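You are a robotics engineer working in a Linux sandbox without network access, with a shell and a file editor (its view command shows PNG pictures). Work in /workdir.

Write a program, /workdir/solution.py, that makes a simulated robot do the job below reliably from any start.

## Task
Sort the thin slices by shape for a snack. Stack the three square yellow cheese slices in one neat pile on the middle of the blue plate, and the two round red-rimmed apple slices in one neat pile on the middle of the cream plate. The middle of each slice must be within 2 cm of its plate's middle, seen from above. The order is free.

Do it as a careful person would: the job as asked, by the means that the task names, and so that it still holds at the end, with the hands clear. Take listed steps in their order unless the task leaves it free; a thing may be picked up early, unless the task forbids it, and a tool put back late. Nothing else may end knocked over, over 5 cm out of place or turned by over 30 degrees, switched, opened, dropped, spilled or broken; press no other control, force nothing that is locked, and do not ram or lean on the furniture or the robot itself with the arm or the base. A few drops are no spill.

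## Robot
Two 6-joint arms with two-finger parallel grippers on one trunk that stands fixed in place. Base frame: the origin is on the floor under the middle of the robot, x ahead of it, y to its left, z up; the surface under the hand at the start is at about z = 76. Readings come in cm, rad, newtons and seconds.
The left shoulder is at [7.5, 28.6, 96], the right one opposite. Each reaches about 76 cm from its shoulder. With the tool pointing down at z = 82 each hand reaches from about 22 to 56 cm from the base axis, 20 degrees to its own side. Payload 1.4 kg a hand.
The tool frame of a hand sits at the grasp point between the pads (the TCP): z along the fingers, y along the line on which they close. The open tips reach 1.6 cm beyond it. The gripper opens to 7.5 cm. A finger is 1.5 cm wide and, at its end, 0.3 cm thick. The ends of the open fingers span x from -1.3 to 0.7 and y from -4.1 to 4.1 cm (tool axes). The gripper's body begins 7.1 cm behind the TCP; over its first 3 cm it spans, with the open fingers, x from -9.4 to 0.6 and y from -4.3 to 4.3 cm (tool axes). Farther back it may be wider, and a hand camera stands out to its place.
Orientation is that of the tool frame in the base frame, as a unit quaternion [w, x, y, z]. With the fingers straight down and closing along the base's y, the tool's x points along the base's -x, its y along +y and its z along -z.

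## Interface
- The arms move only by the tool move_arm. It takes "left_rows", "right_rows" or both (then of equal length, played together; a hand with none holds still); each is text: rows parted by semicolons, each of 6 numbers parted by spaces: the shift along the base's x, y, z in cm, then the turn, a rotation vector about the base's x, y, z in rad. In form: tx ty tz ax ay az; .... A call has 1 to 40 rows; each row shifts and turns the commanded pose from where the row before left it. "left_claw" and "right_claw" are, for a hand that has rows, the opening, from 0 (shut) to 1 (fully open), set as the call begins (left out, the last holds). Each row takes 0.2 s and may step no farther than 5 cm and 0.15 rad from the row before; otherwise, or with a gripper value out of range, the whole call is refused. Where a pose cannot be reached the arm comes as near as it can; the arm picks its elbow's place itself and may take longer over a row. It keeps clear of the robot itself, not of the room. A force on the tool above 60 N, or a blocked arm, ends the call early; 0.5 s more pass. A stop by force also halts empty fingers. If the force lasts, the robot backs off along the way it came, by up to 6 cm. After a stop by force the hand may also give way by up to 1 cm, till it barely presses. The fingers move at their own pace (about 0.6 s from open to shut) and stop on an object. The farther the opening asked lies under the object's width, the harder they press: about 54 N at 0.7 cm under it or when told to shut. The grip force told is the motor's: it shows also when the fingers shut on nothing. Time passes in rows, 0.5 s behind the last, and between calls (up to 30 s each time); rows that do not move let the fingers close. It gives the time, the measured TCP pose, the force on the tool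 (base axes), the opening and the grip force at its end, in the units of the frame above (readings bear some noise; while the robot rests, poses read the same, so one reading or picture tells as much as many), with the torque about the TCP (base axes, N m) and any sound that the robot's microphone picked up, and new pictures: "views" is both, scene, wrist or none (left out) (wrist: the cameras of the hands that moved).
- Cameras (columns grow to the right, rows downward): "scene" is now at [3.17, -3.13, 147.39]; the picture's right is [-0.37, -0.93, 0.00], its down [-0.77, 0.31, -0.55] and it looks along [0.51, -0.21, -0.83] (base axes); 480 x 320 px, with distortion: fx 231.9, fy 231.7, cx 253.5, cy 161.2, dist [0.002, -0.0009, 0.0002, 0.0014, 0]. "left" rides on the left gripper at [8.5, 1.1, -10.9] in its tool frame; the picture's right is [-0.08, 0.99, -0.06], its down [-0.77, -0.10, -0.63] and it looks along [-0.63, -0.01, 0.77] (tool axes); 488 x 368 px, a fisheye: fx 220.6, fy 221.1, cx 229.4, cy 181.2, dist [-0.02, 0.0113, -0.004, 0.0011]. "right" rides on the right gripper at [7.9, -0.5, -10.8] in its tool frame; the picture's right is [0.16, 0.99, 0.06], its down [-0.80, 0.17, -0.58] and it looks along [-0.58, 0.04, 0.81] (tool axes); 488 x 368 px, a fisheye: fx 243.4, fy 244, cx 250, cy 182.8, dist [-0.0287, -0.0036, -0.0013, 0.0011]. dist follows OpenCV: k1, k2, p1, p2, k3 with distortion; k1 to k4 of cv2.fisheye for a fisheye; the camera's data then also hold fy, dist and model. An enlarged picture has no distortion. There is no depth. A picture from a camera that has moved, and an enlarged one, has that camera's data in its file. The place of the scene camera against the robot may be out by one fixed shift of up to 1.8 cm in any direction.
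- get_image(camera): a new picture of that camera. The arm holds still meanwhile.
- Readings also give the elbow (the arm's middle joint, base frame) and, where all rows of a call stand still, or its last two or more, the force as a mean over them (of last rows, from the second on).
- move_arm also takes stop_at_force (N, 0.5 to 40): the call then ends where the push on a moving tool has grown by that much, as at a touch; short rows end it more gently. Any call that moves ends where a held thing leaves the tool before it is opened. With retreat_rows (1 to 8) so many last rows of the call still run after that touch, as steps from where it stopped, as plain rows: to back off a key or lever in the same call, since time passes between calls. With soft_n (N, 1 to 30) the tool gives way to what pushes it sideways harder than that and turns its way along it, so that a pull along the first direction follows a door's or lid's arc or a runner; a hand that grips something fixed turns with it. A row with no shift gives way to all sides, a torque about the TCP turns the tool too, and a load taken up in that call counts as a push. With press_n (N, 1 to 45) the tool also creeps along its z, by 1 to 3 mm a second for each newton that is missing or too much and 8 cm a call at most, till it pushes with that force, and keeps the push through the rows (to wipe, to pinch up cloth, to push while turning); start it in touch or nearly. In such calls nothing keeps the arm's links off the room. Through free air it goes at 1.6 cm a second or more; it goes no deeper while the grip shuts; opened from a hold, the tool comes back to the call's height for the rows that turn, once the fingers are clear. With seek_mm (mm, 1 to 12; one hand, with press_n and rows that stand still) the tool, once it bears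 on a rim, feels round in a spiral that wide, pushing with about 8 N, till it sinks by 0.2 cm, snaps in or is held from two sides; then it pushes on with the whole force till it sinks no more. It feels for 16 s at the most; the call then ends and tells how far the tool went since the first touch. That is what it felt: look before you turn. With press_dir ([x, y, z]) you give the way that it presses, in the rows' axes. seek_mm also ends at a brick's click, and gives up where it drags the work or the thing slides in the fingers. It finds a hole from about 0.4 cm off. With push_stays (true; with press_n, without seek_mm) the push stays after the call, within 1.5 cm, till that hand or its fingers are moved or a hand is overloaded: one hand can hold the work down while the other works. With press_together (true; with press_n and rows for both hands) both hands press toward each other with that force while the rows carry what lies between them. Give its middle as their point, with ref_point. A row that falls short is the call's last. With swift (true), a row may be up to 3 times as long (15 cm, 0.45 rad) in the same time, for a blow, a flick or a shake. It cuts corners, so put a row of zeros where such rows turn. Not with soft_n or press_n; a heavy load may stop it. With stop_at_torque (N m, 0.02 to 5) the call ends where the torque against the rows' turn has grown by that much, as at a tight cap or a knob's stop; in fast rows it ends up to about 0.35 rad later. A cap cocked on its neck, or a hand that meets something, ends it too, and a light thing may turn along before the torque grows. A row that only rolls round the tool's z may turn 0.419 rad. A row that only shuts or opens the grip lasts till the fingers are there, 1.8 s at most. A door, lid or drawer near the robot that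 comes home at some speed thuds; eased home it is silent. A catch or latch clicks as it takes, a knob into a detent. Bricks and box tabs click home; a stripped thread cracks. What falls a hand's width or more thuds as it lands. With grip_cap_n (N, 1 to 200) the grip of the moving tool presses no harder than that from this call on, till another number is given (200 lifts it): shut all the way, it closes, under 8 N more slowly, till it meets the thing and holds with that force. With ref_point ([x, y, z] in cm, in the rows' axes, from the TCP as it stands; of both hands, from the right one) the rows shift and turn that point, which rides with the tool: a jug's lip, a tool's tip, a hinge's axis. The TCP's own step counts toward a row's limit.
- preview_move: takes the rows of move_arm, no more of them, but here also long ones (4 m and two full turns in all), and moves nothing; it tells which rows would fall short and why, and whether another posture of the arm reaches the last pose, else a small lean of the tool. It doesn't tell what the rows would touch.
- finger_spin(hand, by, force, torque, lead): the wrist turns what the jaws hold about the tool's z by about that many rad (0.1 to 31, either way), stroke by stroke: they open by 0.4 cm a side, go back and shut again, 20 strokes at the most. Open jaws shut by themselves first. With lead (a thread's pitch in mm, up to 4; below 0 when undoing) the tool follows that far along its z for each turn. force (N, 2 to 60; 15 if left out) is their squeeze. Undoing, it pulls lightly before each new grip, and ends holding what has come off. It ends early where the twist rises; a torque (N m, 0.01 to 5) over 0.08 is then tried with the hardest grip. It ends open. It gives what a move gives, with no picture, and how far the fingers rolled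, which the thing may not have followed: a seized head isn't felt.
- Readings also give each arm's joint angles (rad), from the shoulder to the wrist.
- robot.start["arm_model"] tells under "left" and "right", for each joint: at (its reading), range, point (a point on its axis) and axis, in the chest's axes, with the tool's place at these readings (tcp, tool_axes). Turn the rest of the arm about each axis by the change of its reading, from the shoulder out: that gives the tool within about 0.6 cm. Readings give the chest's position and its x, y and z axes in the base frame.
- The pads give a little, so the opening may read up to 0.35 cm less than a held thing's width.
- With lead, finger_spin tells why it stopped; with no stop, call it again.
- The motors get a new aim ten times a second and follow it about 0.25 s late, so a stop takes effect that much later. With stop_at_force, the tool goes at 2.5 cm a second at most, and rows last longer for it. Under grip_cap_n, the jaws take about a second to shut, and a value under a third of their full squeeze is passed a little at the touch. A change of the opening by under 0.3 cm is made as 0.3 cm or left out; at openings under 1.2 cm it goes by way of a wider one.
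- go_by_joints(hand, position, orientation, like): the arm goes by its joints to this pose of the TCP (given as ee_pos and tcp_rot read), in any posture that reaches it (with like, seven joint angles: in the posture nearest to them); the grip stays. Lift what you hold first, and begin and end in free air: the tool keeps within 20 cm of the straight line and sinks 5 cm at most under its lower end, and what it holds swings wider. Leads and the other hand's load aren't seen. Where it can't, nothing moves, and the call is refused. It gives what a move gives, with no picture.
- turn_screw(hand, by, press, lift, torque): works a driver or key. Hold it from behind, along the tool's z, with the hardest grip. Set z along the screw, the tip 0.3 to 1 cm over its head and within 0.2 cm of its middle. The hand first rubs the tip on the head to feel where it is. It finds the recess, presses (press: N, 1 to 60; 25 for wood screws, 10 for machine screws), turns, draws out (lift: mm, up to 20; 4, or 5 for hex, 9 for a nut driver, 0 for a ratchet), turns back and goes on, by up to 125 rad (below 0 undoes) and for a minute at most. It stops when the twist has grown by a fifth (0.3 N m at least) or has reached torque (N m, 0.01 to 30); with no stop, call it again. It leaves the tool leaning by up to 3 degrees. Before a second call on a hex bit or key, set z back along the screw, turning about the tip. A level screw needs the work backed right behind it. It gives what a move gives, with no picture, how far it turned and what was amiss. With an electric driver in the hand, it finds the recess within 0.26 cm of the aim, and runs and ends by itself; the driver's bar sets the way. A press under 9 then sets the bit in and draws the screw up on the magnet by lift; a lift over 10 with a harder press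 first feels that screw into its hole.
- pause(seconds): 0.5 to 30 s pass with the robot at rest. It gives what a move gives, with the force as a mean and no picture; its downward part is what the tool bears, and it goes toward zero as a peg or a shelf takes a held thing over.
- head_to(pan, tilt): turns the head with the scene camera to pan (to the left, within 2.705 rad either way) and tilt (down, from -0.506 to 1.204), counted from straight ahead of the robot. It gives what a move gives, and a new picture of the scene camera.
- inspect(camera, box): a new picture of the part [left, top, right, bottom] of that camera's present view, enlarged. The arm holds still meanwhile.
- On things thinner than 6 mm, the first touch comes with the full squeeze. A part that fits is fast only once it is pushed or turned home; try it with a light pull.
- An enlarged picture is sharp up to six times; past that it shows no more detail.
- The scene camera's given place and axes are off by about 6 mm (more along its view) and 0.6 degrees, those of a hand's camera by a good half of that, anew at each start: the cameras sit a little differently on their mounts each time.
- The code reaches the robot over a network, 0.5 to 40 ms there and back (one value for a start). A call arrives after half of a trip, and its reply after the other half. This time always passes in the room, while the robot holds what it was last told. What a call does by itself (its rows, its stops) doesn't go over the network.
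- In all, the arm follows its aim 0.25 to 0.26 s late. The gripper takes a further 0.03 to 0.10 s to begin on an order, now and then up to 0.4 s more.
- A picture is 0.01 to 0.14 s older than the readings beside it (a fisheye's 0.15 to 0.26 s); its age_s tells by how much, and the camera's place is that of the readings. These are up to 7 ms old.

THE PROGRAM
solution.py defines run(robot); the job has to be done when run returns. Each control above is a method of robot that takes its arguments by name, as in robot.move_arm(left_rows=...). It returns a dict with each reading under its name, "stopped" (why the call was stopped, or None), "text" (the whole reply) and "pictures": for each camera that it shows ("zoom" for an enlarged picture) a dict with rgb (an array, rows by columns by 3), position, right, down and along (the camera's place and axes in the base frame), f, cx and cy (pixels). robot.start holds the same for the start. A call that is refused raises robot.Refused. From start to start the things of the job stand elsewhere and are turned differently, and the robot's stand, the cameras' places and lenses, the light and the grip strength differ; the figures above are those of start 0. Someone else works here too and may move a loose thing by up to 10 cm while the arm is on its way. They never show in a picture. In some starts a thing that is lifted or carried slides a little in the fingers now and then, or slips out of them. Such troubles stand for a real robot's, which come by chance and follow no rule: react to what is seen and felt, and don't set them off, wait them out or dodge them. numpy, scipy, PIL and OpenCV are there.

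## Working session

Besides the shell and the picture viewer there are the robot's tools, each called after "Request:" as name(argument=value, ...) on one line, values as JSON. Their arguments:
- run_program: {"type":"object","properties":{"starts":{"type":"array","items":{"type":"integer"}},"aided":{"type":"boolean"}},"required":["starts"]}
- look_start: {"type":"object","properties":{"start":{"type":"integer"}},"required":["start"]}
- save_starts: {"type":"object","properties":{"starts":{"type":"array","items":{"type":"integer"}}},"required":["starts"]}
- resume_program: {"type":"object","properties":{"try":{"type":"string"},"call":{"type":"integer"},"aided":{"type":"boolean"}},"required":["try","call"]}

Start 0 reads:
time_s: 0.0
left_ee_pos: [26.31, 6.85, 97.7]
left_tcp_rot: [-0.001, 0.002, 1.0, -0.004]
left_ft_force: [-0.7, -0.1, 1.1]
left_moment: [0.0, -0.01, -0.05]
left_width: 7.5
left_finger_force: 0.1
left_joint angles: [0.749, 0.25, 0.0, 1.557, 1.33, 1.564, 0.747]
left_elbow: [12.2, 24.19, 121.57]
right_ee_pos: [35.21, -22.55, 93.79]
right_tcp_rot: [0.002, 0.002, 1.0, 0.004]
right_ft_force: [-0.3, -0.2, -0.3]
right_moment: [0.02, -0.02, -0.02]
right_width: 7.5
right_finger_force: 0.1
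right_joint angles: [0.213, 0.281, 0.0, 1.67, 1.185, 1.562, 0.216]
right_elbow: [15.1, -28.01, 121.41]
chest position: [0.01, -0.02, 95.99]
chest axes: [[1.0, 0.0, 0.0], [0.0, 1.0, 0.0], [0.0, 0.0, 1.0]]
head pan, tilt: [-0.382, 0.986]
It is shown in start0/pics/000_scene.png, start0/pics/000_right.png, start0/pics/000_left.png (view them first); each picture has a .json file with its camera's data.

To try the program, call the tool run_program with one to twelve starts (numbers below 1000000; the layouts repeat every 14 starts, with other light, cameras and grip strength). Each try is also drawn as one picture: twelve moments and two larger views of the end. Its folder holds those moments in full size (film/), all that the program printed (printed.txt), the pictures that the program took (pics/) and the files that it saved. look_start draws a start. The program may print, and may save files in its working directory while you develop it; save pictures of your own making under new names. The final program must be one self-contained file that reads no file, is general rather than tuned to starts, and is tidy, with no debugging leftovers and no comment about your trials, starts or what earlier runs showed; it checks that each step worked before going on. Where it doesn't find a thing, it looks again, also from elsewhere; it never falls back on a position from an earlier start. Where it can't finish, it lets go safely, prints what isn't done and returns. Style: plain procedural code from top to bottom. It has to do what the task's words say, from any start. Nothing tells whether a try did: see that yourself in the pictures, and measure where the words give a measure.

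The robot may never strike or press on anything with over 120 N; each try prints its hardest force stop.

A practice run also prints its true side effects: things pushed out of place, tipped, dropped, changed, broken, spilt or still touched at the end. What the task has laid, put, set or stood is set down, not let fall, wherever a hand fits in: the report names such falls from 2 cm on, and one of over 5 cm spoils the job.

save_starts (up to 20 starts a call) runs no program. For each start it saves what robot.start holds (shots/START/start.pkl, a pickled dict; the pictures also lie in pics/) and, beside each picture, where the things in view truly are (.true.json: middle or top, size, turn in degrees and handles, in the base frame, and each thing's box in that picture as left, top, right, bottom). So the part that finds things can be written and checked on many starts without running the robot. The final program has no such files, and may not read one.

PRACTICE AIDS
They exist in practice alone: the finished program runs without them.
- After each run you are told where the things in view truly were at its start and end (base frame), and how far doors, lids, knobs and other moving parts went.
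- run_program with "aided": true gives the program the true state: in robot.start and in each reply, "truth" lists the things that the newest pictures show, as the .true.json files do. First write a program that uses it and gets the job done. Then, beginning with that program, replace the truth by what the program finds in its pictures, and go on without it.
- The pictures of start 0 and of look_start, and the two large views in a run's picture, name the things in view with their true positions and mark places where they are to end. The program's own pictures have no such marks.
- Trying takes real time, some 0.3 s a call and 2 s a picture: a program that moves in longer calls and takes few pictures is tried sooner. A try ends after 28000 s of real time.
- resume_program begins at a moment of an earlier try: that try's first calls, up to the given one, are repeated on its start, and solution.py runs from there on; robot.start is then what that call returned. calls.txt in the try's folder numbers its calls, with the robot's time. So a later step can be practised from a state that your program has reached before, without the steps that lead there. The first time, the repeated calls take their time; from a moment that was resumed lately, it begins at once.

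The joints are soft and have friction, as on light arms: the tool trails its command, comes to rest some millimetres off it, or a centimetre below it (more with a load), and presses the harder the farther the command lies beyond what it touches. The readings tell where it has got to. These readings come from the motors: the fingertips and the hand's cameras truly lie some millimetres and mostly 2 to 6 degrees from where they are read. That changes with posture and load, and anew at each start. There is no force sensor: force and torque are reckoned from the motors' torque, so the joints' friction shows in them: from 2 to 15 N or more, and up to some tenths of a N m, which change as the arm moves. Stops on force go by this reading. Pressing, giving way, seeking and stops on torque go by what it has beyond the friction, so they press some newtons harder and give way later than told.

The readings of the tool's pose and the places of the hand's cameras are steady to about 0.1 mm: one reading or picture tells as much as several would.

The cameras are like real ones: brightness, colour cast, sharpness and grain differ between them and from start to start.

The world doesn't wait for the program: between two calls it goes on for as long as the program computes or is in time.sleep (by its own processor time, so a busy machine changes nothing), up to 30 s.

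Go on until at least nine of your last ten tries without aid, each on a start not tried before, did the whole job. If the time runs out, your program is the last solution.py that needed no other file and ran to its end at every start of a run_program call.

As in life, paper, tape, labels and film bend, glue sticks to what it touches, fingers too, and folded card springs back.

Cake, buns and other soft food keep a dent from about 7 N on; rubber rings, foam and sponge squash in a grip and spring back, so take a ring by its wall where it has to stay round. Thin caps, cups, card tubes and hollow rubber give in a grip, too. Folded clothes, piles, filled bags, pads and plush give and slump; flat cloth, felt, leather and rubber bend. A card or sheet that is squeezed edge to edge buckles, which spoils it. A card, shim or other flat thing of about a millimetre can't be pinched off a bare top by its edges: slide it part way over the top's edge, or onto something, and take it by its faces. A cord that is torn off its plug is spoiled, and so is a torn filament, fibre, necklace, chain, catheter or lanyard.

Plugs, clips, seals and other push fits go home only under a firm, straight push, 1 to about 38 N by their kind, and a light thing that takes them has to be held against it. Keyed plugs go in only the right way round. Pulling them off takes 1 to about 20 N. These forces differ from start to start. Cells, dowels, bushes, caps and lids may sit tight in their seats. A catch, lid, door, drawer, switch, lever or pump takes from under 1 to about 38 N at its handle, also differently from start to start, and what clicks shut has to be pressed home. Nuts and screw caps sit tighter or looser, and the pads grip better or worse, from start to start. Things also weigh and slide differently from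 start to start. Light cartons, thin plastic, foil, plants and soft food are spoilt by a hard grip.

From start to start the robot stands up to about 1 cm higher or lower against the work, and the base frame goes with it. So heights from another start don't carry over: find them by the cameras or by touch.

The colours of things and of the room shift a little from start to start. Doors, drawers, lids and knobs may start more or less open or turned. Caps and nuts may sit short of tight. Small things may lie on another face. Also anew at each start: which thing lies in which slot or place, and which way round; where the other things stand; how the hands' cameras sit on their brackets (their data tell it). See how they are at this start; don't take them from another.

```bash
cd /workdir; ls -laR . | head -50; cat start0/pics/*.json
```

```text
.:
total 16
drwxr-xr-x  4 agent agent 4096 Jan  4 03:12 .
drwxr-xr-x 22 root  root  4096 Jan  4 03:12 ..
drwxr-xr-x  2 agent agent 4096 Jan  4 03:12 pics
drwxr-xr-x  3 agent agent 4096 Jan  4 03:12 start0

./pics:
total 8
drwxr-xr-x 2 agent agent 4096 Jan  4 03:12 .
drwxr-xr-x 4 agent agent 4096 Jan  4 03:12 ..

./start0:
total 12
drwxr-xr-x 3 agent agent 4096 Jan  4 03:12 .
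drwxr-xr-x 4 agent agent 4096 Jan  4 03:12 ..
drwxr-xr-x 2 agent agent 4096 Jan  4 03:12 pics

./start0/pics:
total 660
drwxr-xr-x 2 agent agent   4096 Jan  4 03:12 .
drwxr-xr-x 3 agent agent   4096 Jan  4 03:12 ..
-rw-r--r-- 1 agent agent    270 Jan  1  1970 000_left.json
-rw-r--r-- 1 agent agent 208436 Jan  1  1970 000_left.png
-rw-r--r-- 1 agent agent    273 Jan  1  1970 000_right.json
-rw-r--r-- 1 agent agent 222608 Jan  1  1970 000_right.png
-rw-r--r-- 1 agent agent    273 Jan  1  1970 000_scene.json
-rw-r--r-- 1 agent agent 218483 Jan  1  1970 000_scene.png
{"position": [17.87, 8.09, 108.63], "right": [0.0886, 0.9949, 0.0495], "down": [0.7706, -0.0999, 0.6294], "along": [0.6312, -0.0176, -0.7755], "f": 220.6, "cx": 229.4, "cy": 181.2, "fy": 221.1, "dist": [-0.02, 0.0113, -0.004, 0.0011], "model": "fisheye", "age_s": 0.195}{"position": [27.19, -23.02, 104.54], "right": [-0.1575, 0.9861, -0.0533], "down": [0.7955, 0.1586, 0.585], "along": [0.5852, 0.0498, -0.8094], "f": 243.4, "cx": 250.0, "cy": 182.8, "fy": 244.0, "dist": [-0.0287, -0.0036, -0.0013, 0.0011], "model": "fisheye", "age_s": 0.2}{"position": [3.17, -3.13, 147.39], "right": [-0.3735, -0.9276, 0.0], "down": [-0.7731, 0.3113, -0.5526], "along": [0.5127, -0.2064, -0.8334], "f": 231.9, "cx": 253.5, "cy": 161.2, "fy": 231.7, "dist": [0.002, -0.0009, 0.0002, 0.0014, 0], "model": "radial", "age_s": 0.019}
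```

View /workdir/start0/pics/000_scene.png

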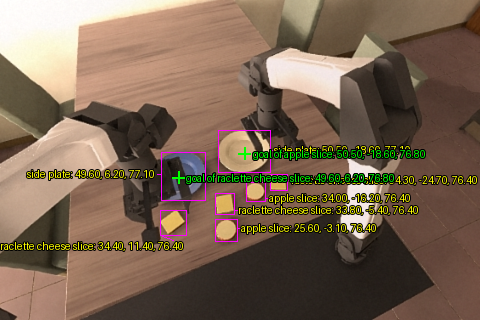

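View /workdir/start0/pics/000_right.png

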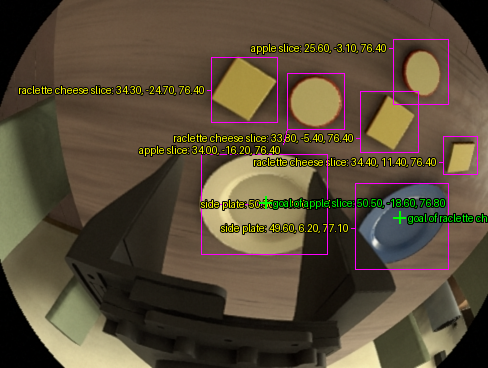

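View /workdir/start0/pics/000_left.png

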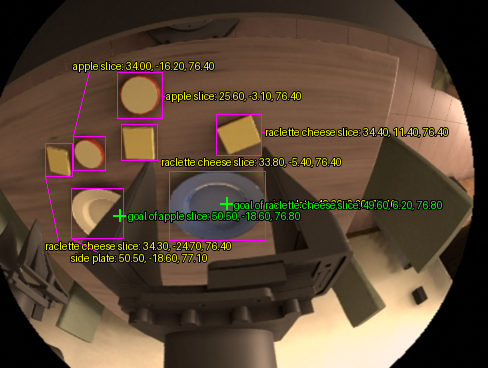

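Request:
save_starts(starts=[0,1,2,3,4,5,6,7,8,9,10,11,12,13])

```text
shots/0: start.pkl, pics/000_scene.true.json, pics/000_right.true.json, pics/000_left.true.json
shots/1: start.pkl, pics/000_scene.true.json, pics/000_right.true.json, pics/000_left.true.json
shots/2: start.pkl, pics/000_scene.true.json, pics/000_right.true.json, pics/000_left.true.json
shots/3: start.pkl, pics/000_scene.true.json, pics/000_right.true.json, pics/000_left.true.json
shots/4: start.pkl, pics/000_scene.true.json, pics/000_right.true.json, pics/000_left.true.json
shots/5: start.pkl, pics/000_scene.true.json, pics/000_right.true.json, pics/000_left.true.json
shots/6: start.pkl, pics/000_scene.true.json, pics/000_right.true.json, pics/000_left.true.json
shots/7: start.pkl, pics/000_scene.true.json, pics/000_right.true.json, pics/000_left.true.json
shots/8: start.pkl, pics/000_scene.true.json, pics/000_right.true.json, pics/000_left.true.json
shots/9: start.pkl, pics/000_scene.true.json, pics/000_right.true.json, pics/000_left.true.json
shots/10: start.pkl, pics/000_scene.true.json, pics/000_right.true.json, pics/000_left.true.json
shots/11: start.pkl, pics/000_scene.true.json, pics/000_right.true.json, pics/000_left.true.json
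shots/12: start.pkl, pics/000_scene.true.json, pics/000_right.true.json, pics/000_left.true.json
shots/13: start.pkl, pics/000_scene.true.json, pics/000_right.true.json, pics/000_left.true.json
```

```bash
cd /workdir; ls -R shots | head -40; cat shots/0/pics/*scene.true.json; nproc; python3 -c "import cv2,scipy,numpy;print(cv2.__version__,scipy.__version__,numpy.__version__)"; python3 --version
```

```text
shots:
0
1
10
11
12
13
2
3
4
5
6
7
8
9

shots/0:
pics
start.pkl

shots/0/pics:
000_left.json
000_left.png
000_left.true.json
000_right.json
000_right.png
000_right.true.json
000_scene.json
000_scene.png
000_scene.true.json

shots/1:
pics
start.pkl

shots/1/pics:
000_left.json
000_left.png
000_left.true.json
000_right.json
{"time_s": 0.0, "things": [{"name": "raclette cheese slice", "centre": [34.4, 11.4, 76.4], "size": [5.8, 5.2, 0.8], "yaw": 109.0, "tilt": 0, "foot_top_z": [76.0, 76.8], "box": [160, 210, 186, 235]}, {"name": "side plate", "centre": [49.6, 6.2, 77.1], "size": [19.0, 19.0, 2.2], "yaw": -176.0, "tilt": 0, "foot_top_z": [76.0, 78.1], "box": [161, 152, 205, 200]}, {"name": "raclette cheese slice", "centre": [33.8, -5.4, 76.4], "size": [5.8, 5.2, 0.8], "yaw": 169.0, "tilt": 0, "foot_top_z": [76.0, 76.8], "box": [215, 193, 234, 214]}, {"name": "raclette cheese slice", "centre": [34.3, -24.7, 76.4], "size": [5.8, 5.2, 0.8], "yaw": 157.0, "tilt": 0, "foot_top_z": [76.0, 76.8], "box": [270, 174, 287, 190]}, {"name": "apple slice", "centre": [25.6, -3.1, 76.4], "size": [6.4, 6.4, 0.9], "yaw": -177.0, "tilt": 0, "foot_top_z": [76.0, 76.9], "box": [215, 219, 237, 241]}, {"name": "side plate", "centre": [50.5, -18.6, 77.1], "size": [19.0, 19.0, 2.2], "yaw": 178.0, "tilt": 0, "foot_top_z": [76.0, 78.1], "box": [218, 130, 270, 172]}, {"name": "apple slice", "centre":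 [34.0, -16.2, 76.4], "size": [6.4, 6.4, 0.9], "yaw": 165.0, "tilt": 0, "foot_top_z": [76.0, 76.9], "box": [246, 182, 265, 201]}]}2
4.12.0 1.16.1 2.3.5
Python 3.13.15
```

```bash
cd /workdir; cat > show.py <<'E'
import json,pickle,numpy as np
for s in range(14):
    st=pickle.load(open(f'shots/{s}/start.pkl','rb'))
    print('==',s,'L',st['left_ee_pos'],st['left_tcp_rot'],'R',st['right_ee_pos'],st['right_tcp_rot'], st.get('head pan, tilt'))
    seen={}
    for c in ['scene','left','right']:
        for t in json.load(open(f'shots/{s}/pics/000_{c}.true.json'))['things']:
            seen[tuple(t['centre'])]=t
    for t in sorted(seen.values(),key=lambda t:t['name']):
        print('  ',t['name'],t['centre'],t['size'],t['yaw'],t['foot_top_z'])
st=pickle.load(open('shots/0/start.pkl','rb'))
for k,v in st.items():
    if k!='pictures': print(k,':',v)
print({k:{a:b for a,b in v.items() if a!='rgb'} for k,v in st['pictures'].items()})
E
python3 show.py
```

```text
== 0 L [26.31, 6.85, 97.7] [-0.001, 0.002, 1.0, -0.004] R [35.21, -22.55, 93.79] [0.002, 0.002, 1.0, 0.004] [-0.382, 0.986]
   apple slice [25.6, -3.1, 76.4] [6.4, 6.4, 0.9] -177.0 [76.0, 76.9]
   apple slice [34.0, -16.2, 76.4] [6.4, 6.4, 0.9] 165.0 [76.0, 76.9]
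   raclette cheese slice [34.4, 11.4, 76.4] [5.8, 5.2, 0.8] 109.0 [76.0, 76.8]
   raclette cheese slice [33.8, -5.4, 76.4] [5.8, 5.2, 0.8] 169.0 [76.0, 76.8]
   raclette cheese slice [34.3, -24.7, 76.4] [5.8, 5.2, 0.8] 157.0 [76.0, 76.8]
   side plate [49.6, 6.2, 77.1] [19.0, 19.0, 2.2] -176.0 [76.0, 78.1]
   side plate [50.5, -18.6, 77.1] [19.0, 19.0, 2.2] 178.0 [76.0, 78.1]
== 1 L [33.65, 21.15, 99.28] [0.011, 0.001, 1.0, 0.0] R [31.16, -11.5, 98.24] [-0.002, -0.002, 1.0, 0.001] [-0.216, 1.096]
   apple slice [24.1, 17.1, 75.7] [6.4, 6.4, 0.9] -180.0 [75.2, 76.1]
   apple slice [29.3, -4.3, 75.7] [6.4, 6.4, 0.9] 151.0 [75.2, 76.1]
   raclette cheese slice [31.2, 24.8, 75.6] [5.8, 5.2, 0.8] 97.0 [75.2, 76.0]
   raclette cheese slice [23.9, 4.4, 75.6] [5.8, 5.2, 0.8] -7.0 [75.2, 76.0]
   raclette cheese slice [33.0, -22.1, 75.6] [5.8, 5.2, 0.8] 63.0 [75.2, 76.0]
   side plate [47.0, 13.0, 76.3] [19.0, 19.0, 2.2] -93.0 [75.2, 77.4]
   side plate [50.6, -9.9, 76.3] [19.0, 19.0, 2.2] -164.0 [75.2, 77.4]
== 2 L [26.53, 5.9, 98.85] [-0.002, 0.001, 1.0, -0.005] R [33.83, -19.84, 93.34] [-0.008, 0.001, 1.0, -0.003] [0.047, 1.141]
   apple slice [33.4, 7.1, 76.0] [6.4, 6.4, 0.9] -167.0 [75.6, 76.5]
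   apple slice [30.8, -14.5, 76.0] [6.4, 6.4, 0.9] 130.0 [75.6, 76.5]
   raclette cheese slice [31.8, 19.8, 76.0] [5.8, 5.2, 0.8] 163.0 [75.6, 76.4]
   raclette cheese slice [24.9, 0.9, 76.0] [5.8, 5.2, 0.8] -108.0 [75.6, 76.4]
   raclette cheese slice [32.6, -25.7, 76.0] [5.8, 5.2, 0.8] 46.0 [75.6, 76.4]
   side plate [50.9, 5.3, 76.7] [19.0, 19.0, 2.2] 165.0 [75.6, 77.8]
   side plate [50.3, -16.2, 76.7] [19.0, 19.0, 2.2] 91.0 [75.6, 77.8]
== 3 L [33.41, 20.58, 93.43] [-0.005, 0.002, 1.0, 0.001] R [37.11, -13.58, 93.57] [0.003, 0.001, 1.0, 0.004] [-0.117, 0.913]
   apple slice [36.0, 9.7, 76.1] [6.4, 6.4, 0.9] -14.0 [75.7, 76.6]
   apple slice [31.2, -6.4, 76.1] [6.4, 6.4, 0.9] -7.0 [75.7, 76.6]
   raclette cheese slice [36.1, 21.7, 76.1] [5.8, 5.2, 0.8] -123.0 [75.7, 76.5]
   raclette cheese slice [33.8, 2.5, 76.1] [5.8, 5.2, 0.8] 176.0 [75.7, 76.5]
   raclette cheese slice [36.5, -18.2, 76.1] [5.8, 5.2, 0.8] -168.0 [75.7, 76.5]
   side plate [50.8, 14.9, 76.8] [19.0, 19.0, 2.2] -162.0 [75.7, 77.9]
   side plate [50.1, -9.0, 76.8] [19.0, 19.0, 2.2] -174.0 [75.7, 77.9]
== 4 L [35.08, 27.13, 96.43] [-0.002, 0.0, 1.0, 0.003] R [32.55, -7.33, 93.87] [0.001, -0.002, 1.0, -0.001] [0.344, 1.126]
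   apple slice [25.5, 14.7, 76.5] [6.4, 6.4, 0.9] 58.0 [76.0, 76.9]
   apple slice [33.4, -5.8, 76.5] [6.4, 6.4, 0.9] -85.0 [76.0, 76.9]
   raclette cheese slice [29.9, 30.4, 76.4] [5.8, 5.2, 0.8] 14.0 [76.0, 76.8]
   raclette cheese slice [29.3, 5.0, 76.4] [5.8, 5.2, 0.8] 136.0 [76.0, 76.8]
   raclette cheese slice [39.2, -16.2, 76.4] [5.8, 5.2, 0.8] -12.0 [76.0, 76.8]
   side plate [54.4, 19.8, 77.1] [19.0, 19.0, 2.2] 76.0 [76.0, 78.2]
   side plate [53.1, -4.7, 77.1] [19.0, 19.0, 2.2] -163.0 [76.0, 78.2]
== 5 L [30.08, 14.42, 96.21] [-0.001, -0.001, 1.0, -0.003] R [31.5, -10.67, 96.24] [0.0, -0.002, 1.0, 0.004] [-0.124, 1.082]
   apple slice [24.7, 13.7, 76.0] [6.4, 6.4, 0.9] -66.0 [75.6, 76.5]
   apple slice [30.6, -5.6, 76.0] [6.4, 6.4, 0.9] -102.0 [75.6, 76.5]
   raclette cheese slice [34.3, 17.4, 76.0] [5.8, 5.2, 0.8] 119.0 [75.6, 76.4]
   raclette cheese slice [28.9, 3.1, 76.0] [5.8, 5.2, 0.8] -24.0 [75.6, 76.4]
   raclette cheese slice [33.4, -16.9, 76.0] [5.8, 5.2, 0.8] -41.0 [75.6, 76.4]
   side plate [55.1, 16.3, 76.7] [19.0, 19.0, 2.2] -79.0 [75.6, 77.8]
   side plate [51.2, -8.2, 76.7] [19.0, 19.0, 2.2] -175.0 [75.6, 77.8]
== 6 L [26.84, 5.41, 94.77] [0.003, 0.001, 1.0, 0.003] R [33.33, -21.18, 99.6] [0.003, 0.002, 1.0, 0.005] [-0.274, 0.998]
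   apple slice [27.5, 4.4, 77.4] [6.4, 6.4, 0.9] 174.0 [76.9, 77.8]
   apple slice [27.7, -14.6, 77.4] [6.4, 6.4, 0.9] 165.0 [76.9, 77.8]
   raclette cheese slice [30.8, 14.5, 77.3] [5.8, 5.2, 0.8] -178.0 [76.9, 77.7]
   raclette cheese slice [20.1, -8.1, 77.3] [5.8, 5.2, 0.8] -5.0 [76.9, 77.7]
   raclette cheese slice [35.8, -24.7, 77.3] [5.8, 5.2, 0.8] 59.0 [76.9, 77.7]
   side plate [48.3, 9.3, 78.0] [19.0, 19.0, 2.2] 161.0 [76.9, 79.1]
   side plate [50.0, -14.4, 78.0] [19.0, 19.0, 2.2] -179.0 [76.9, 79.1]
== 7 L [32.98, 21.73, 94.08] [0.003, 0.001, 1.0, 0.002] R [31.67, -9.58, 94.08] [-0.006, -0.002, 1.0, -0.002] [0.48, 1.044]
   apple slice [26.4, 23.2, 76.7] [6.4, 6.4, 0.9] 21.0 [76.3, 77.2]
   apple slice [28.4, -3.7, 76.7] [6.4, 6.4, 0.9] -38.0 [76.3, 77.2]
   raclette cheese slice [36.1, 32.5, 76.7] [5.8, 5.2, 0.8] -20.0 [76.3, 77.1]
   raclette cheese slice [27.6, 4.9, 76.7] [5.8, 5.2, 0.8] -178.0 [76.3, 77.1]
   raclette cheese slice [35.8, -12.1, 76.7] [5.8, 5.2, 0.8] 174.0 [76.3, 77.1]
   side plate [58.9, 17.2, 77.4] [19.0, 19.0, 2.2] -167.0 [76.3, 78.4]
   side plate [52.3, -6.0, 77.4] [19.0, 19.0, 2.2] 164.0 [76.3, 78.4]
== 8 L [33.08, 20.89, 93.56] [-0.009, 0.001, 1.0, -0.002] R [26.15, -7.44, 98.93] [-0.001, -0.001, 1.0, 0.004] [0.082, 1.201]
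   apple slice [27.1, 11.8, 76.3] [6.4, 6.4, 0.9] 112.0 [75.8, 76.7]
   apple slice [25.5, -10.8, 76.3] [6.4, 6.4, 0.9] -147.0 [75.8, 76.7]
   raclette cheese slice [34.6, 21.2, 76.2] [5.8, 5.2, 0.8] -169.0 [75.8, 76.6]
   raclette cheese slice [30.5, 2.5, 76.2] [5.8, 5.2, 0.8] -7.0 [75.8, 76.6]
   raclette cheese slice [35.3, -13.2, 76.2] [5.8, 5.2, 0.8] -1.0 [75.8, 76.6]
   side plate [49.9, 13.8, 76.9] [19.0, 19.0, 2.2] -65.0 [75.8, 78.0]
   side plate [52.8, -10.0, 76.9] [19.0, 19.0, 2.2] -180.0 [75.8, 78.0]
== 9 L [28.98, 16.47, 101.52] [-0.001, 0.0, 1.0, -0.003] R [32.36, -8.27, 94.16] [0.003, -0.002, 1.0, -0.001] [0.291, 1.086]
   apple slice [28.7, 16.0, 76.7] [6.4, 6.4, 0.9] -97.0 [76.3, 77.2]
   apple slice [33.4, -1.5, 76.7] [6.4, 6.4, 0.9] -103.0 [76.3, 77.2]
   raclette cheese slice [33.6, 26.8, 76.7] [5.8, 5.2, 0.8] 168.0 [76.3, 77.1]
   raclette cheese slice [24.5, 3.6, 76.7] [5.8, 5.2, 0.8] -174.0 [76.3, 77.1]
   raclette cheese slice [40.4, -21.4, 76.7] [5.8, 5.2, 0.8] 51.0 [76.3, 77.1]
   side plate [53.4, 17.8, 77.4] [19.0, 19.0, 2.2] 107.0 [76.3, 78.5]
   side plate [53.3, -3.2, 77.4] [19.0, 19.0, 2.2] -174.0 [76.3, 78.5]
== 10 L [25.57, 9.14, 101.37] [-0.003, 0.002, 1.0, -0.004] R [31.03, -11.87, 94.81] [-0.001, -0.001, 1.0, 0.006] [0.192, 1.121]
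   apple slice [28.8, 7.3, 77.4] [6.4, 6.4, 0.9] -40.0 [76.9, 77.8]
   apple slice [22.9, -10.6, 77.4] [6.4, 6.4, 0.9] -107.0 [76.9, 77.8]
   raclette cheese slice [32.6, 15.5, 77.3] [5.8, 5.2, 0.8] 110.0 [76.9, 77.7]
   raclette cheese slice [32.5, -2.1, 77.3] [5.8, 5.2, 0.8] 156.0 [76.9, 77.7]
   raclette cheese slice [30.2, -16.8, 77.3] [5.8, 5.2, 0.8] 97.0 [76.9, 77.7]
   side plate [54.7, 7.6, 78.0] [19.0, 19.0, 2.2] 59.0 [76.9, 79.1]
   side plate [45.4, -15.6, 78.0] [19.0, 19.0, 2.2] 175.0 [76.9, 79.1]
== 11 L [29.06, 16.36, 101.52] [-0.001, 0.0, 1.0, -0.003] R [31.16, -11.83, 94.4] [0.001, 0.0, 1.0, 0.006] [0.272, 1.155]
   apple slice [42.2, 11.5, 76.9] [6.4, 6.4, 0.9] -165.0 [76.5, 77.4]
   apple slice [40.5, -6.6, 76.9] [6.4, 6.4, 0.9] -165.0 [76.5, 77.4]
   raclette cheese slice [42.3, 21.7, 76.9] [5.8, 5.2, 0.8] 153.0 [76.5, 77.3]
   raclette cheese slice [34.1, 7.6, 76.9] [5.8, 5.2, 0.8] 61.0 [76.5, 77.3]
   raclette cheese slice [39.9, -17.7, 76.9] [5.8, 5.2, 0.8] -96.0 [76.5, 77.3]
   side plate [57.5, 12.1, 77.6] [19.0, 19.0, 2.2] 179.0 [76.5, 78.7]
   side plate [54.7, -10.2, 77.6] [19.0, 19.0, 2.2] 166.0 [76.5, 78.7]
== 12 L [28.27, 43.26, 100.71] [0.0, -0.001, 1.0, 0.005] R [27.83, -18.4, 101.79] [0.001, 0.001, 1.0, 0.004] [-0.344, 1.096]
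   apple slice [42.6, 4.3, 76.4] [6.4, 6.4, 0.9] -30.0 [75.9, 76.8]
   apple slice [34.4, -16.2, 76.4] [6.4, 6.4, 0.9] 147.0 [75.9, 76.8]
   raclette cheese slice [47.2, 20.5, 76.3] [5.8, 5.2, 0.8] 24.0 [75.9, 76.7]
   raclette cheese slice [31.9, -5.9, 76.3] [5.8, 5.2, 0.8] 30.0 [75.9, 76.7]
   raclette cheese slice [39.5, -28.0, 76.3] [5.8, 5.2, 0.8] 102.0 [75.9, 76.7]
   side plate [58.3, 2.6, 77.0] [19.0, 19.0, 2.2] -169.0 [75.9, 78.1]
   side plate [56.0, -21.1, 77.0] [19.0, 19.0, 2.2] 176.0 [75.9, 78.1]
== 13 L [31.39, 11.0, 93.8] [0.001, 0.002, 1.0, -0.006] R [35.65, -16.41, 93.72] [-0.007, 0.0, 1.0, -0.003] [0.103, 1.035]
   apple slice [24.7, 10.9, 76.3] [6.4, 6.4, 0.9] -37.0 [75.9, 76.8]
   apple slice [34.2, -15.0, 76.3] [6.4, 6.4, 0.9] 0.0 [75.9, 76.8]
   raclette cheese slice [32.3, 11.7, 76.3] [5.8, 5.2, 0.8] -100.0 [75.9, 76.7]
   raclette cheese slice [27.8, -2.6, 76.3] [5.8, 5.2, 0.8] -56.0 [75.9, 76.7]
   raclette cheese slice [31.6, -24.6, 76.3] [5.8, 5.2, 0.8] 51.0 [75.9, 76.7]
   side plate [47.2, 8.0, 77.0] [19.0, 19.0, 2.2] -1.0 [75.9, 78.1]
   side plate [48.8, -13.3, 77.0] [19.0, 19.0, 2.2] -178.0 [75.9, 78.1]
stopped : None
text : time_s: 0.0
left_ee_pos: [26.31, 6.85, 97.7]
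left_tcp_rot: [-0.001, 0.002, 1.0, -0.004]
left_ft_force: [-0.7, -0.1, 1.1]
left_moment: [0.0, -0.01, -0.05]
left_width: 7.5
left_finger_force: 0.1
left_joint angles: [0.749, 0.25, 0.0, 1.557, 1.33, 1.564, 0.747]
left_elbow: [12.2, 24.19, 121.57]
right_ee_pos: [35.21, -22.55, 93.79]
right_tcp_rot: [0.002, 0.002, 1.0, 0.004]
right_ft_force: [-0.3, -0.2, -0.3]
right_moment: [0.02, -0.02, -0.02]
right_width: 7.5
right_finger_force: 0.1
right_joint angles: [0.213, 0.281, 0.0, 1.67, 1.185, 1.562, 0.216]
right_elbow: [15.1, -28.01, 121.41]
chest position: [0.01, -0.02, 95.99]
chest axes: [[1.0, 0.0, 0.0], [0.0, 1.0, 0.0], [0.0, 0.0, 1.0]]
head pan, tilt: [-0.382, 0.986]
time_s : 0.0
left_ee_pos : [26.31, 6.85, 97.7]
left_tcp_rot : [-0.001, 0.002, 1.0, -0.004]
left_ft_force : [-0.7, -0.1, 1.1]
left_moment : [0.0, -0.01, -0.05]
left_width : 7.5
left_finger_force : 0.1
left_joint angles : [0.749, 0.25, 0.0, 1.557, 1.33, 1.564, 0.747]
left_elbow : [12.2, 24.19, 121.57]
right_ee_pos : [35.21, -22.55, 93.79]
right_tcp_rot : [0.002, 0.002, 1.0, 0.004]
right_ft_force : [-0.3, -0.2, -0.3]
right_moment : [0.02, -0.02, -0.02]
right_width : 7.5
right_finger_force : 0.1
right_joint angles : [0.213, 0.281, 0.0, 1.67, 1.185, 1.562, 0.216]
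right_elbow : [15.1, -28.01, 121.41]
chest position : [0.01, -0.02, 95.99]
chest axes : [[1.0, 0.0, 0.0], [0.0, 1.0, 0.0], [0.0, 0.0, 1.0]]
head pan, tilt : [-0.382, 0.986]
arm_model : {'left': {'at': [0.74927, 0.24906, 0.0, 1.55631, 1.33046, 1.56312, 0.7463], 'range': [[-2.58309, 3.01942], [-1.53589, 2.05949], [0.0, 0.0], [0.03491, 3.05433], [-1.53589, 1.53589], [0.03491, 3.10669], [-2.05949, 2.05949]], 'point': [[6.0, 30.0, -4.09], [7.46, 28.64, 0.0], [7.46, 28.64, 0.0], [12.23, 24.2, 25.59], [30.7, 7.02, 25.73], [33.62, 4.31, 18.35], [30.73, 6.96, 14.8]], 'axis': [[0.0, 0.0, -1.0], [0.6811, 0.7322, 0.0], [0.0, 0.0, 0.0], [0.6811, 0.7322, 0.0], [0.6811, 0.7322, 0.0], [0.7322, -0.6811, 0.0057], [0.0011, 0.0095, 1.0]], 'slides': [False, False, False, False, False, False, False], 'tcp': [26.31, 6.85, 1.7], 'tool_axes': [[-1.0, 0.0029, 0.001], [0.0029, 1.0, -0.0095], [-0.0011, -0.0095, -1.0]]}, 'right': {'at': [0.2138, 0.28047, 0.0, 1.67063, 1.1849, 1.56294, 0.21642], 'range': [[-2.58309, 3.01942], [-1.53589, 2.05949], [0.0, 0.0], [0.03491, 3.05433], [-1.53589, 1.53589], [0.03491, 3.10669], [-2.05949, 2.05949]], 'point': [[6.0, -30.0, -4.09], [7.95, -29.57, 0.0], [7.95, -29.57, 0.0], [15.1, -28.02, 25.37], [39.5, -22.73, 21.84], [43.41, -21.88, 14.47], [39.56, -22.69, 10.91]], 'axis': [[0.0, 0.0, 1.0], [-0.2121, 0.9772, 0.0], [0.0, 0.0, 0.0], [-0.2121, 0.9772, 0.0], [-0.2121, 0.9772, 0.0], [-0.9772, -0.2121, -0.0055], [0.0037, 0.0089, -1.0]], 'slides': [False, False, False, False, False, False, False], 'tcp': [35.21, -22.56, -2.2], 'tool_axes': [[-1.0, 0.0026, -0.0037], [0.0026, 1.0, 0.0089], [0.0037, 0.0089, -1.0]]}}
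{'scene': {'position': array([  3.17,  -3.13, 147.39]), 'right': array([-0.3735, -0.9276,  0.    ]), 'down': array([-0.7731,  0.3113, -0.5526]), 'along': array([ 0.5127, -0.2064, -0.8334]), 'f': 231.9, 'cx': 253.5, 'cy': 161.2, 'fy': 231.7, 'dist': array([ 0.002 , -0.0009,  0.0002,  0.0014,  0.    ]), 'model': 'radial', 'age_s': 0.019}, 'right': {'position': array([ 27.19, -23.02, 104.54]), 'right': array([-0.1575,  0.9861, -0.0533]), 'down': array([0.7955, 0.1586, 0.585 ]), 'along': array([ 0.5852,  0.0498, -0.8094]), 'f': 243.4, 'cx': 250.0, 'cy': 182.8, 'fy': 244.0, 'dist': array([-0.0287, -0.0036, -0.0013,  0.0011]), 'model': 'fisheye', 'age_s': 0.2}, 'left': {'position': array([ 17.87,   8.09, 108.63]), 'right': array([0.0886, 0.9949, 0.0495]), 'down': array([ 0.7706, -0.0999,  0.6294]), 'along': array([ 0.6312, -0.0176, -0.7755]), 'f': 220.6, 'cx': 229.4, 'cy': 181.2, 'fy': 221.1, 'dist': array([-0.02  ,  0.0113, -0.004 ,  0.0011]), 'model': 'fisheye', 'age_s': 0.195}}
```

```bash
cd /workdir; cat > mont.py <<'E'
import cv2,numpy as np,pickle
for c in ['scene']:
    ims=[]
    for s in range(12):
        st=pickle.load(open(f'shots/{s}/start.pkl','rb'))
        ims.append(st['pictures'][c]['rgb'][:,:,::-1])
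    m=np.vstack([np.hstack(ims[i*3:i*3+3]) for i in range(4)])
    cv2.imwrite(f'm_{c}.png',m)
E
python3 mont.py
```

```text
(no output)
```

View /workdir/m_scene.png

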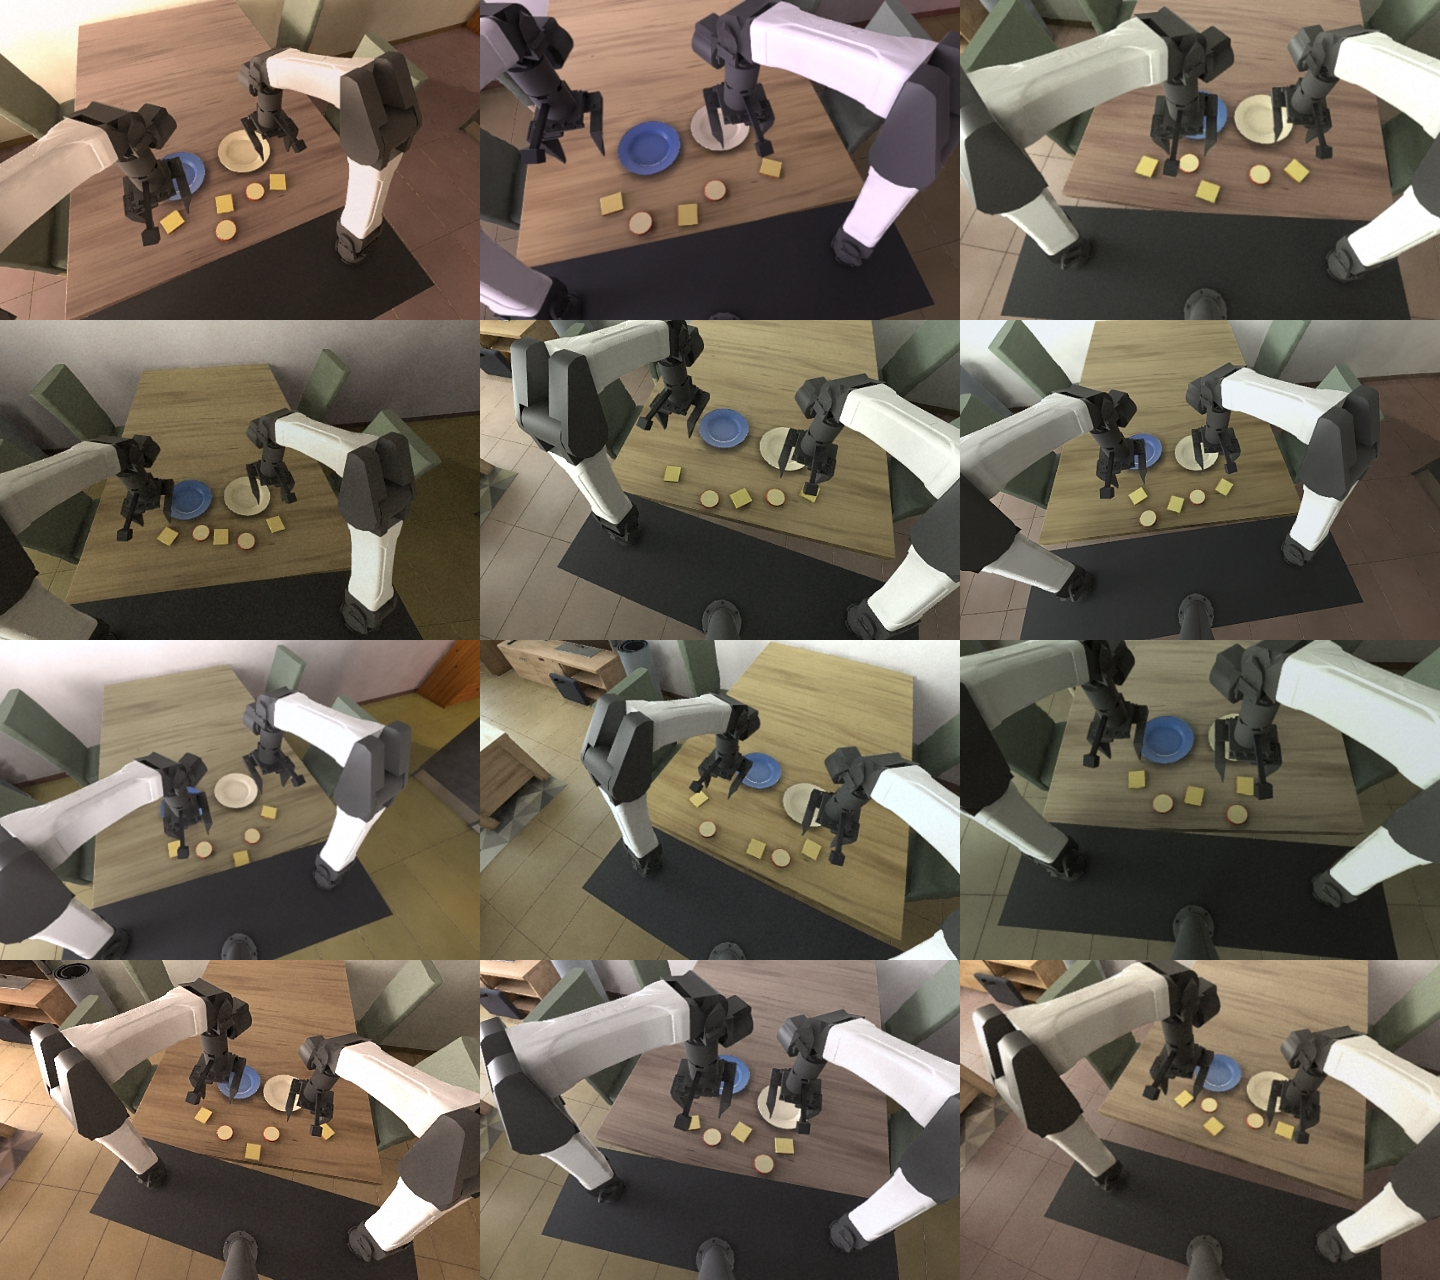

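```bash
cd /workdir; cat > mont.py <<'E'
import cv2,numpy as np,pickle
ims=[]
for s,c in [(1,'left'),(3,'left'),(4,'right'),(6,'right'),(8,'left'),(10,'right')]:
    st=pickle.load(open(f'shots/{s}/start.pkl','rb'))
    ims.append(cv2.resize(st['pictures'][c]['rgb'][:,:,::-1],(488,368)))
    print(st['pictures'][c]['rgb'].shape,st['pictures']['scene']['rgb'].shape)
m=np.vstack([np.hstack(ims[i*3:i*3+3]) for i in range(2)])
cv2.imwrite(f'm_w.png',m)
for s in range(14):
    st=pickle.load(open(f'shots/{s}/start.pkl','rb'))
    from scipy.spatial.transform import Rotation as R
    for h in ['left','right']:
        p=st['pictures'][h]; q=st[h+'_tcp_rot']; Rt=R.from_quat([*q[1:],q[0]]).as_matrix()
        print(s,h,p['rgb'].shape,np.round(Rt.T@(p['position']-st[h+'_ee_pos']),1),np.round(Rt.T@p['along'],2),np.round(Rt.T@p['right'],2),p['f'],p['cx'],p['cy'],p['model'])
    p=st['pictures']['scene'];print('   scene',p['position'],p['f'],p['model'],p['dist'])
E
python3 mont.py
```

```text
(368, 488, 3) (320, 480, 3)
(368, 488, 3) (320, 480, 3)
(368, 488, 3) (320, 480, 3)
(368, 488, 3) (320, 480, 3)
(368, 488, 3) (320, 480, 3)
(368, 488, 3) (320, 480, 3)
0 left (368, 488, 3) [  8.5   1.1 -10.9] [-0.63 -0.01  0.77] [-0.08  0.99 -0.06] 220.6 229.4 181.2 fisheye
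0 right (368, 488, 3) [  8.   -0.4 -10.8] [-0.58  0.05  0.81] [0.16 0.99 0.06] 243.4 250.0 182.8 fisheye
   scene [  3.17  -3.13 147.39] 231.9 radial [ 0.002  -0.0009  0.0002  0.0014  0.    ]
1 left (368, 488, 3) [  8.3   1.  -10.7] [-0.59 -0.02  0.81] [-0.09  1.   -0.04] 228.1 242.0 180.5 fisheye
1 right (368, 488, 3) [  8.8  -0.9 -10.9] [-0.66  0.02  0.75] [ 0.01  1.   -0.02] 221.4 252.4 184.8 fisheye
   scene [  2.66  -1.6  146.52] 254.5 radial [ 0.0075 -0.013  -0.0001  0.0001  0.    ]
2 left (368, 488, 3) [  8.2   1.  -10.9] [-0.6  -0.09  0.79] [-0.05  1.    0.08] 229.7 238.6 186.0 fisheye
2 right (368, 488, 3) [  7.8  -0.6 -10.5] [-0.54  0.08  0.84] [0.17 0.98 0.02] 231.9 239.8 182.7 fisheye
   scene [  2.4    0.34 146.18] 249.0 radial [-0.0104 -0.0072 -0.0006  0.0008  0.    ]
3 left (368, 488, 3) [  8.8   0.5 -11.1] [-0.55 -0.06  0.83] [-0.12  0.99 -0.  ] 222.5 233.7 188.0 fisheye
3 right (368, 488, 3) [  8.4  -0.5 -10.6] [-0.62  0.12  0.78] [ 0.16  0.99 -0.02] 220.7 231.3 189.7 fisheye
   scene [  4.28  -1.04 148.02] 199.8 radial [0.0123 0.0115 0.0013 0.001  0.    ]
4 left (368, 488, 3) [  8.1   1.2 -11.1] [-0.63 -0.13  0.76] [-0.16  0.99  0.03] 218.1 236.7 178.8 fisheye
4 right (368, 488, 3) [  8.5  -0.6 -10.8] [-0.59  0.1   0.8 ] [ 0.07  0.99 -0.08] 213.3 238.2 182.8 fisheye
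   scene [  2.14   2.41 146.3 ] 217.8 radial [-0.0195 -0.0028  0.0002 -0.0008  0.    ]
5 left (368, 488, 3) [  8.8   1.2 -11. ] [-0.57  0.01  0.82] [-0.01  1.   -0.02] 220.8 237.3 190.4 fisheye
5 right (368, 488, 3) [  8.5  -1.2 -10.6] [-0.64  0.13  0.76] [ 0.17  0.99 -0.03] 216.3 240.4 187.7 fisheye
   scene [  2.9   -0.94 146.62] 188.4 radial [ 0.0329 -0.0166  0.0008  0.0003  0.    ]
6 left (368, 488, 3) [  8.7   1.1 -10.8] [-0.61 -0.13  0.78] [-0.12  0.99  0.07] 223.8 258.6 184.9 fisheye
6 right (368, 488, 3) [  8.6  -0.6 -10.9] [-0.61  0.1   0.79] [0.18 0.98 0.01] 235.5 251.5 185.6 fisheye
   scene [  3.36  -2.24 147.28] 188.3 radial [-0.0155  0.0072 -0.0002  0.0011  0.    ]
7 left (368, 488, 3) [  8.4   0.6 -10.9] [-0.59 -0.    0.81] [-0.03  1.   -0.02] 229.9 238.2 185.9 fisheye
7 right (368, 488, 3) [  8.6  -0.3 -11. ] [-0.54  0.06  0.84] [0.17 0.98 0.04] 216.9 245.7 186.2 fisheye
   scene [  2.39   3.64 146.92] 208.7 radial [-0.0237 -0.0072 -0.0005  0.0012  0.    ]
8 left (368, 488, 3) [  8.1   0.3 -10.4] [-0.65 -0.06  0.76] [-0.13  0.99 -0.03] 228.4 247.2 179.4 fisheye
8 right (368, 488, 3) [  8.1  -0.3 -10.6] [-0.54  0.1   0.84] [ 0.13  0.99 -0.03] 205.1 242.4 189.5 fisheye
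   scene [  1.84   0.53 145.79] 238.1 radial [-0.0155  0.0135  0.0014  0.0008  0.    ]
9 left (368, 488, 3) [  8.4   1.4 -10.9] [-0.62 -0.08  0.78] [-0.07  1.    0.04] 211.8 236.5 187.2 fisheye
9 right (368, 488, 3) [  8.3  -1.  -10.7] [-0.59  0.06  0.81] [ 0.07  1.   -0.02] 235.7 239.7 186.1 fisheye
   scene [  2.6    2.15 146.59] 191.2 radial [-0.0213  0.0159  0.0024  0.0003  0.    ]
10 left (368, 488, 3) [  8.7   0.5 -10.5] [-0.64 -0.04  0.77] [-0.02  1.    0.04] 231.4 236.4 187.2 fisheye
10 right (368, 488, 3) [  8.1  -0.2 -10.7] [-0.56  0.12  0.82] [ 0.2   0.98 -0.  ] 219.0 241.7 185.2 fisheye
   scene [  2.47   1.38 146.34] 215.7 radial [-0.0167 -0.0084  0.001  -0.0019  0.    ]
11 left (368, 488, 3) [  8.9   0.4 -11. ] [-0.56 -0.1   0.82] [-0.04  0.99  0.09] 201.2 258.5 183.6 fisheye
11 right (368, 488, 3) [  8.2  -1.2 -10.9] [-0.68  0.04  0.74] [0.12 0.99 0.06] 209.5 242.8 191.7 fisheye
   scene [  2.03   1.85 146.09] 206.5 radial [-0.0043 -0.0062  0.0008 -0.0023  0.    ]
12 left (368, 488, 3) [  8.1   0.6 -11. ] [-0.63 -0.11  0.77] [-0.06  0.99  0.09] 233.3 253.9 182.7 fisheye
12 right (368, 488, 3) [  8.   -0.7 -10.4] [-0.66 -0.    0.75] [0.07 1.   0.06] 225.4 244.8 175.7 fisheye
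   scene [  2.39  -2.5  146.51] 191.8 radial [ 0.0291 -0.0152 -0.0006 -0.0004  0.    ]
13 left (368, 488, 3) [  7.7   1.1 -10.7] [-0.64  0.    0.77] [-0.08  0.99 -0.07] 217.0 245.4 175.1 fisheye
13 right (368, 488, 3) [  8.4  -0.7 -10.9] [-0.64  0.06  0.77] [ 0.05  1.   -0.04] 225.4 246.7 181.2 fisheye
   scene [  3.32   0.81 146.98] 206.0 radial [-0.0053  0.007  -0.0003 -0.0001  0.    ]
```

View /workdir/m_w.png

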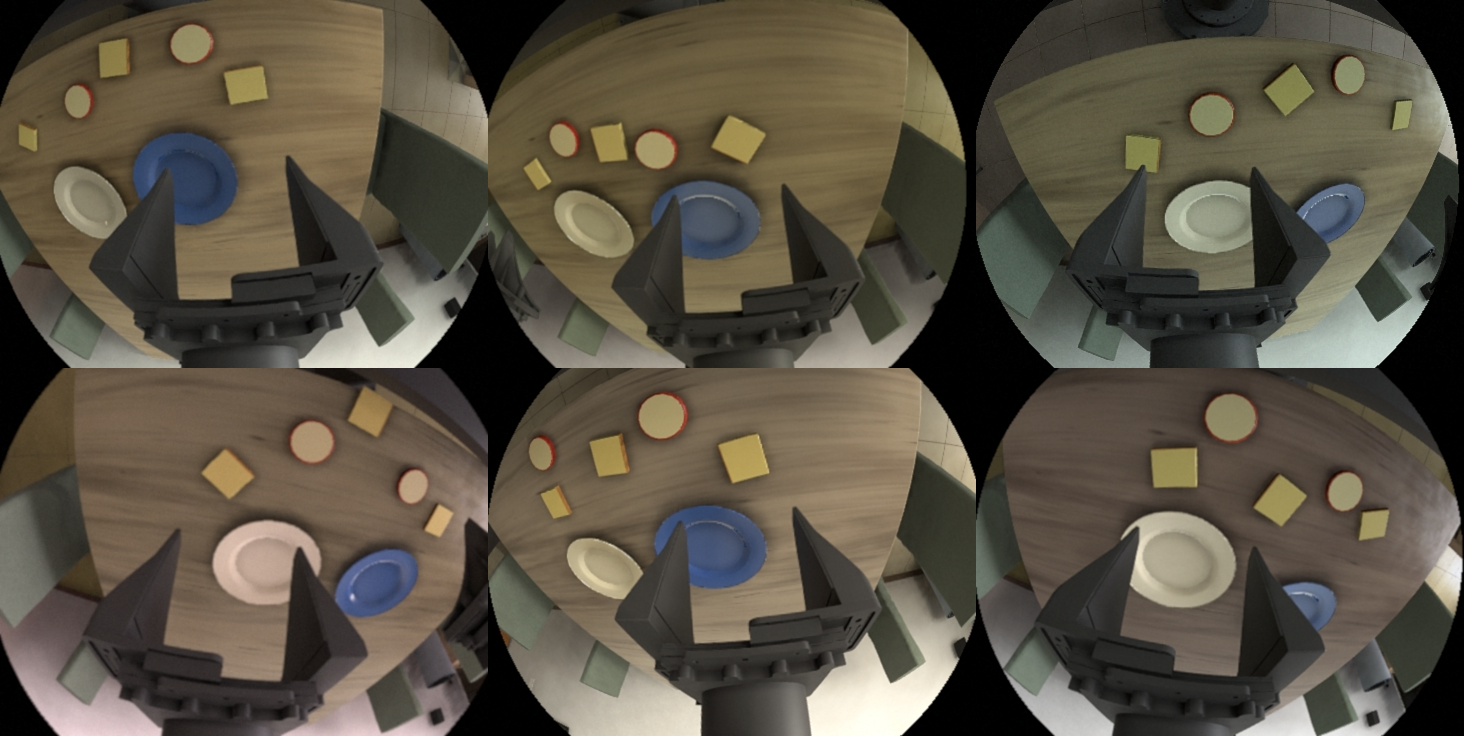

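```bash
cd /workdir; cat > geo.py <<'E'
import numpy as np, cv2, json, pickle
from scipy.spatial.transform import Rotation as Rot
def camR(c): 
    M=np.array([c['right'],c['down'],c['along']],float).T
    u,_,vt=np.linalg.svd(M); return u@vt
def proj_c(c,Q):
    Q=np.asarray(Q,float); x,y,z=Q[...,0],Q[...,1],Q[...,2]
    d=c.get('dist'); m=c.get('model')
    if m=='fisheye':
        r=np.hypot(x,y)+1e-12; t=np.arctan2(r,z); t2=t*t
        s=t*(1+t2*(d[0]+t2*(d[1]+t2*(d[2]+t2*d[3]))))/r
        a,b=x*s,y*s
    else:
        z=np.maximum(z,1e-3); a,b=x/z,y/z
        if d is not None:
            r2=a*a+b*b; k=1+r2*(d[0]+r2*(d[1]+r2*d[4]))
            a,b=a*k+2*d[2]*a*b+d[3]*(r2+2*a*a), b*k+d[2]*(r2+2*b*b)+2*d[3]*a*b
    return np.stack([c['f']*a+c['cx'],c.get('fy',c['f'])*b+c['cy']],-1)
def proj(c,P): return proj_c(c,(np.asarray(P)-c['position'])@camR(c))
def truth(s):
    seen={}
    for c in ['scene','left','right']:
        for t in json.load(open(f'shots/{s}/pics/000_{c}.true.json'))['things']:
            seen[tuple(t['centre'])]=t
    return list(seen.values())
def outline(t,z=None,n=40):
    c=t['centre']; z=t['foot_top_z'][1] if z is None else z
    if 'cheese' in t['name']:
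        a=np.radians(t['yaw']); R=np.array([[np.cos(a),-np.sin(a)],[np.sin(a),np.cos(a)]])
        k=np.array([[1,1],[-1,1],[-1,-1],[1,-1],[1,1]])*np.array(t['size'][:2])/2
        p=np.concatenate([k[i]+(k[i+1]-k[i])*np.linspace(0,1,n//4,endpoint=False)[:,None] for i in range(4)])@R.T
    else:
        a=np.linspace(0,2*np.pi,n,endpoint=False); p=np.c_[np.cos(a),np.sin(a)]*t['size'][0]/2
    return np.c_[p+c[:2],np.full(len(p),z)]
E
cat > ov.py <<'E'
from geo import *
ims=[]
for s,h in [(1,'left'),(4,'right'),(6,'right'),(8,'left')]:
    st=pickle.load(open(f'shots/{s}/start.pkl','rb')); c=st['pictures'][h]
    im=cv2.resize(c['rgb'][:,:,::-1],None,fx=2,fy=2,interpolation=cv2.INTER_CUBIC)
    for t in truth(s):
        for p in proj(c,outline(t)): cv2.circle(im,tuple(np.round((p+.5)*2-.5).astype(int)),1,(0,255,0),-1)
    q=st[h+'_tcp_rot']; Rt=Rot.from_quat([*q[1:],q[0]]).as_matrix()
    for x in (-1.3,0.7):
      for y in (-4.1,-3.75,3.75,4.1):
        p=proj(c,st[h+'_ee_pos']+Rt@[x,y,1.6]); cv2.circle(im,tuple(np.round((p+.5)*2-.5).astype(int)),2,(0,0,255),-1)
    ims.append(im[:520])
cv2.imwrite('o.png',np.vstack([np.hstack(ims[:2]),np.hstack(ims[2:])]))
E
python3 ov.py
```

```text
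(no output)
```

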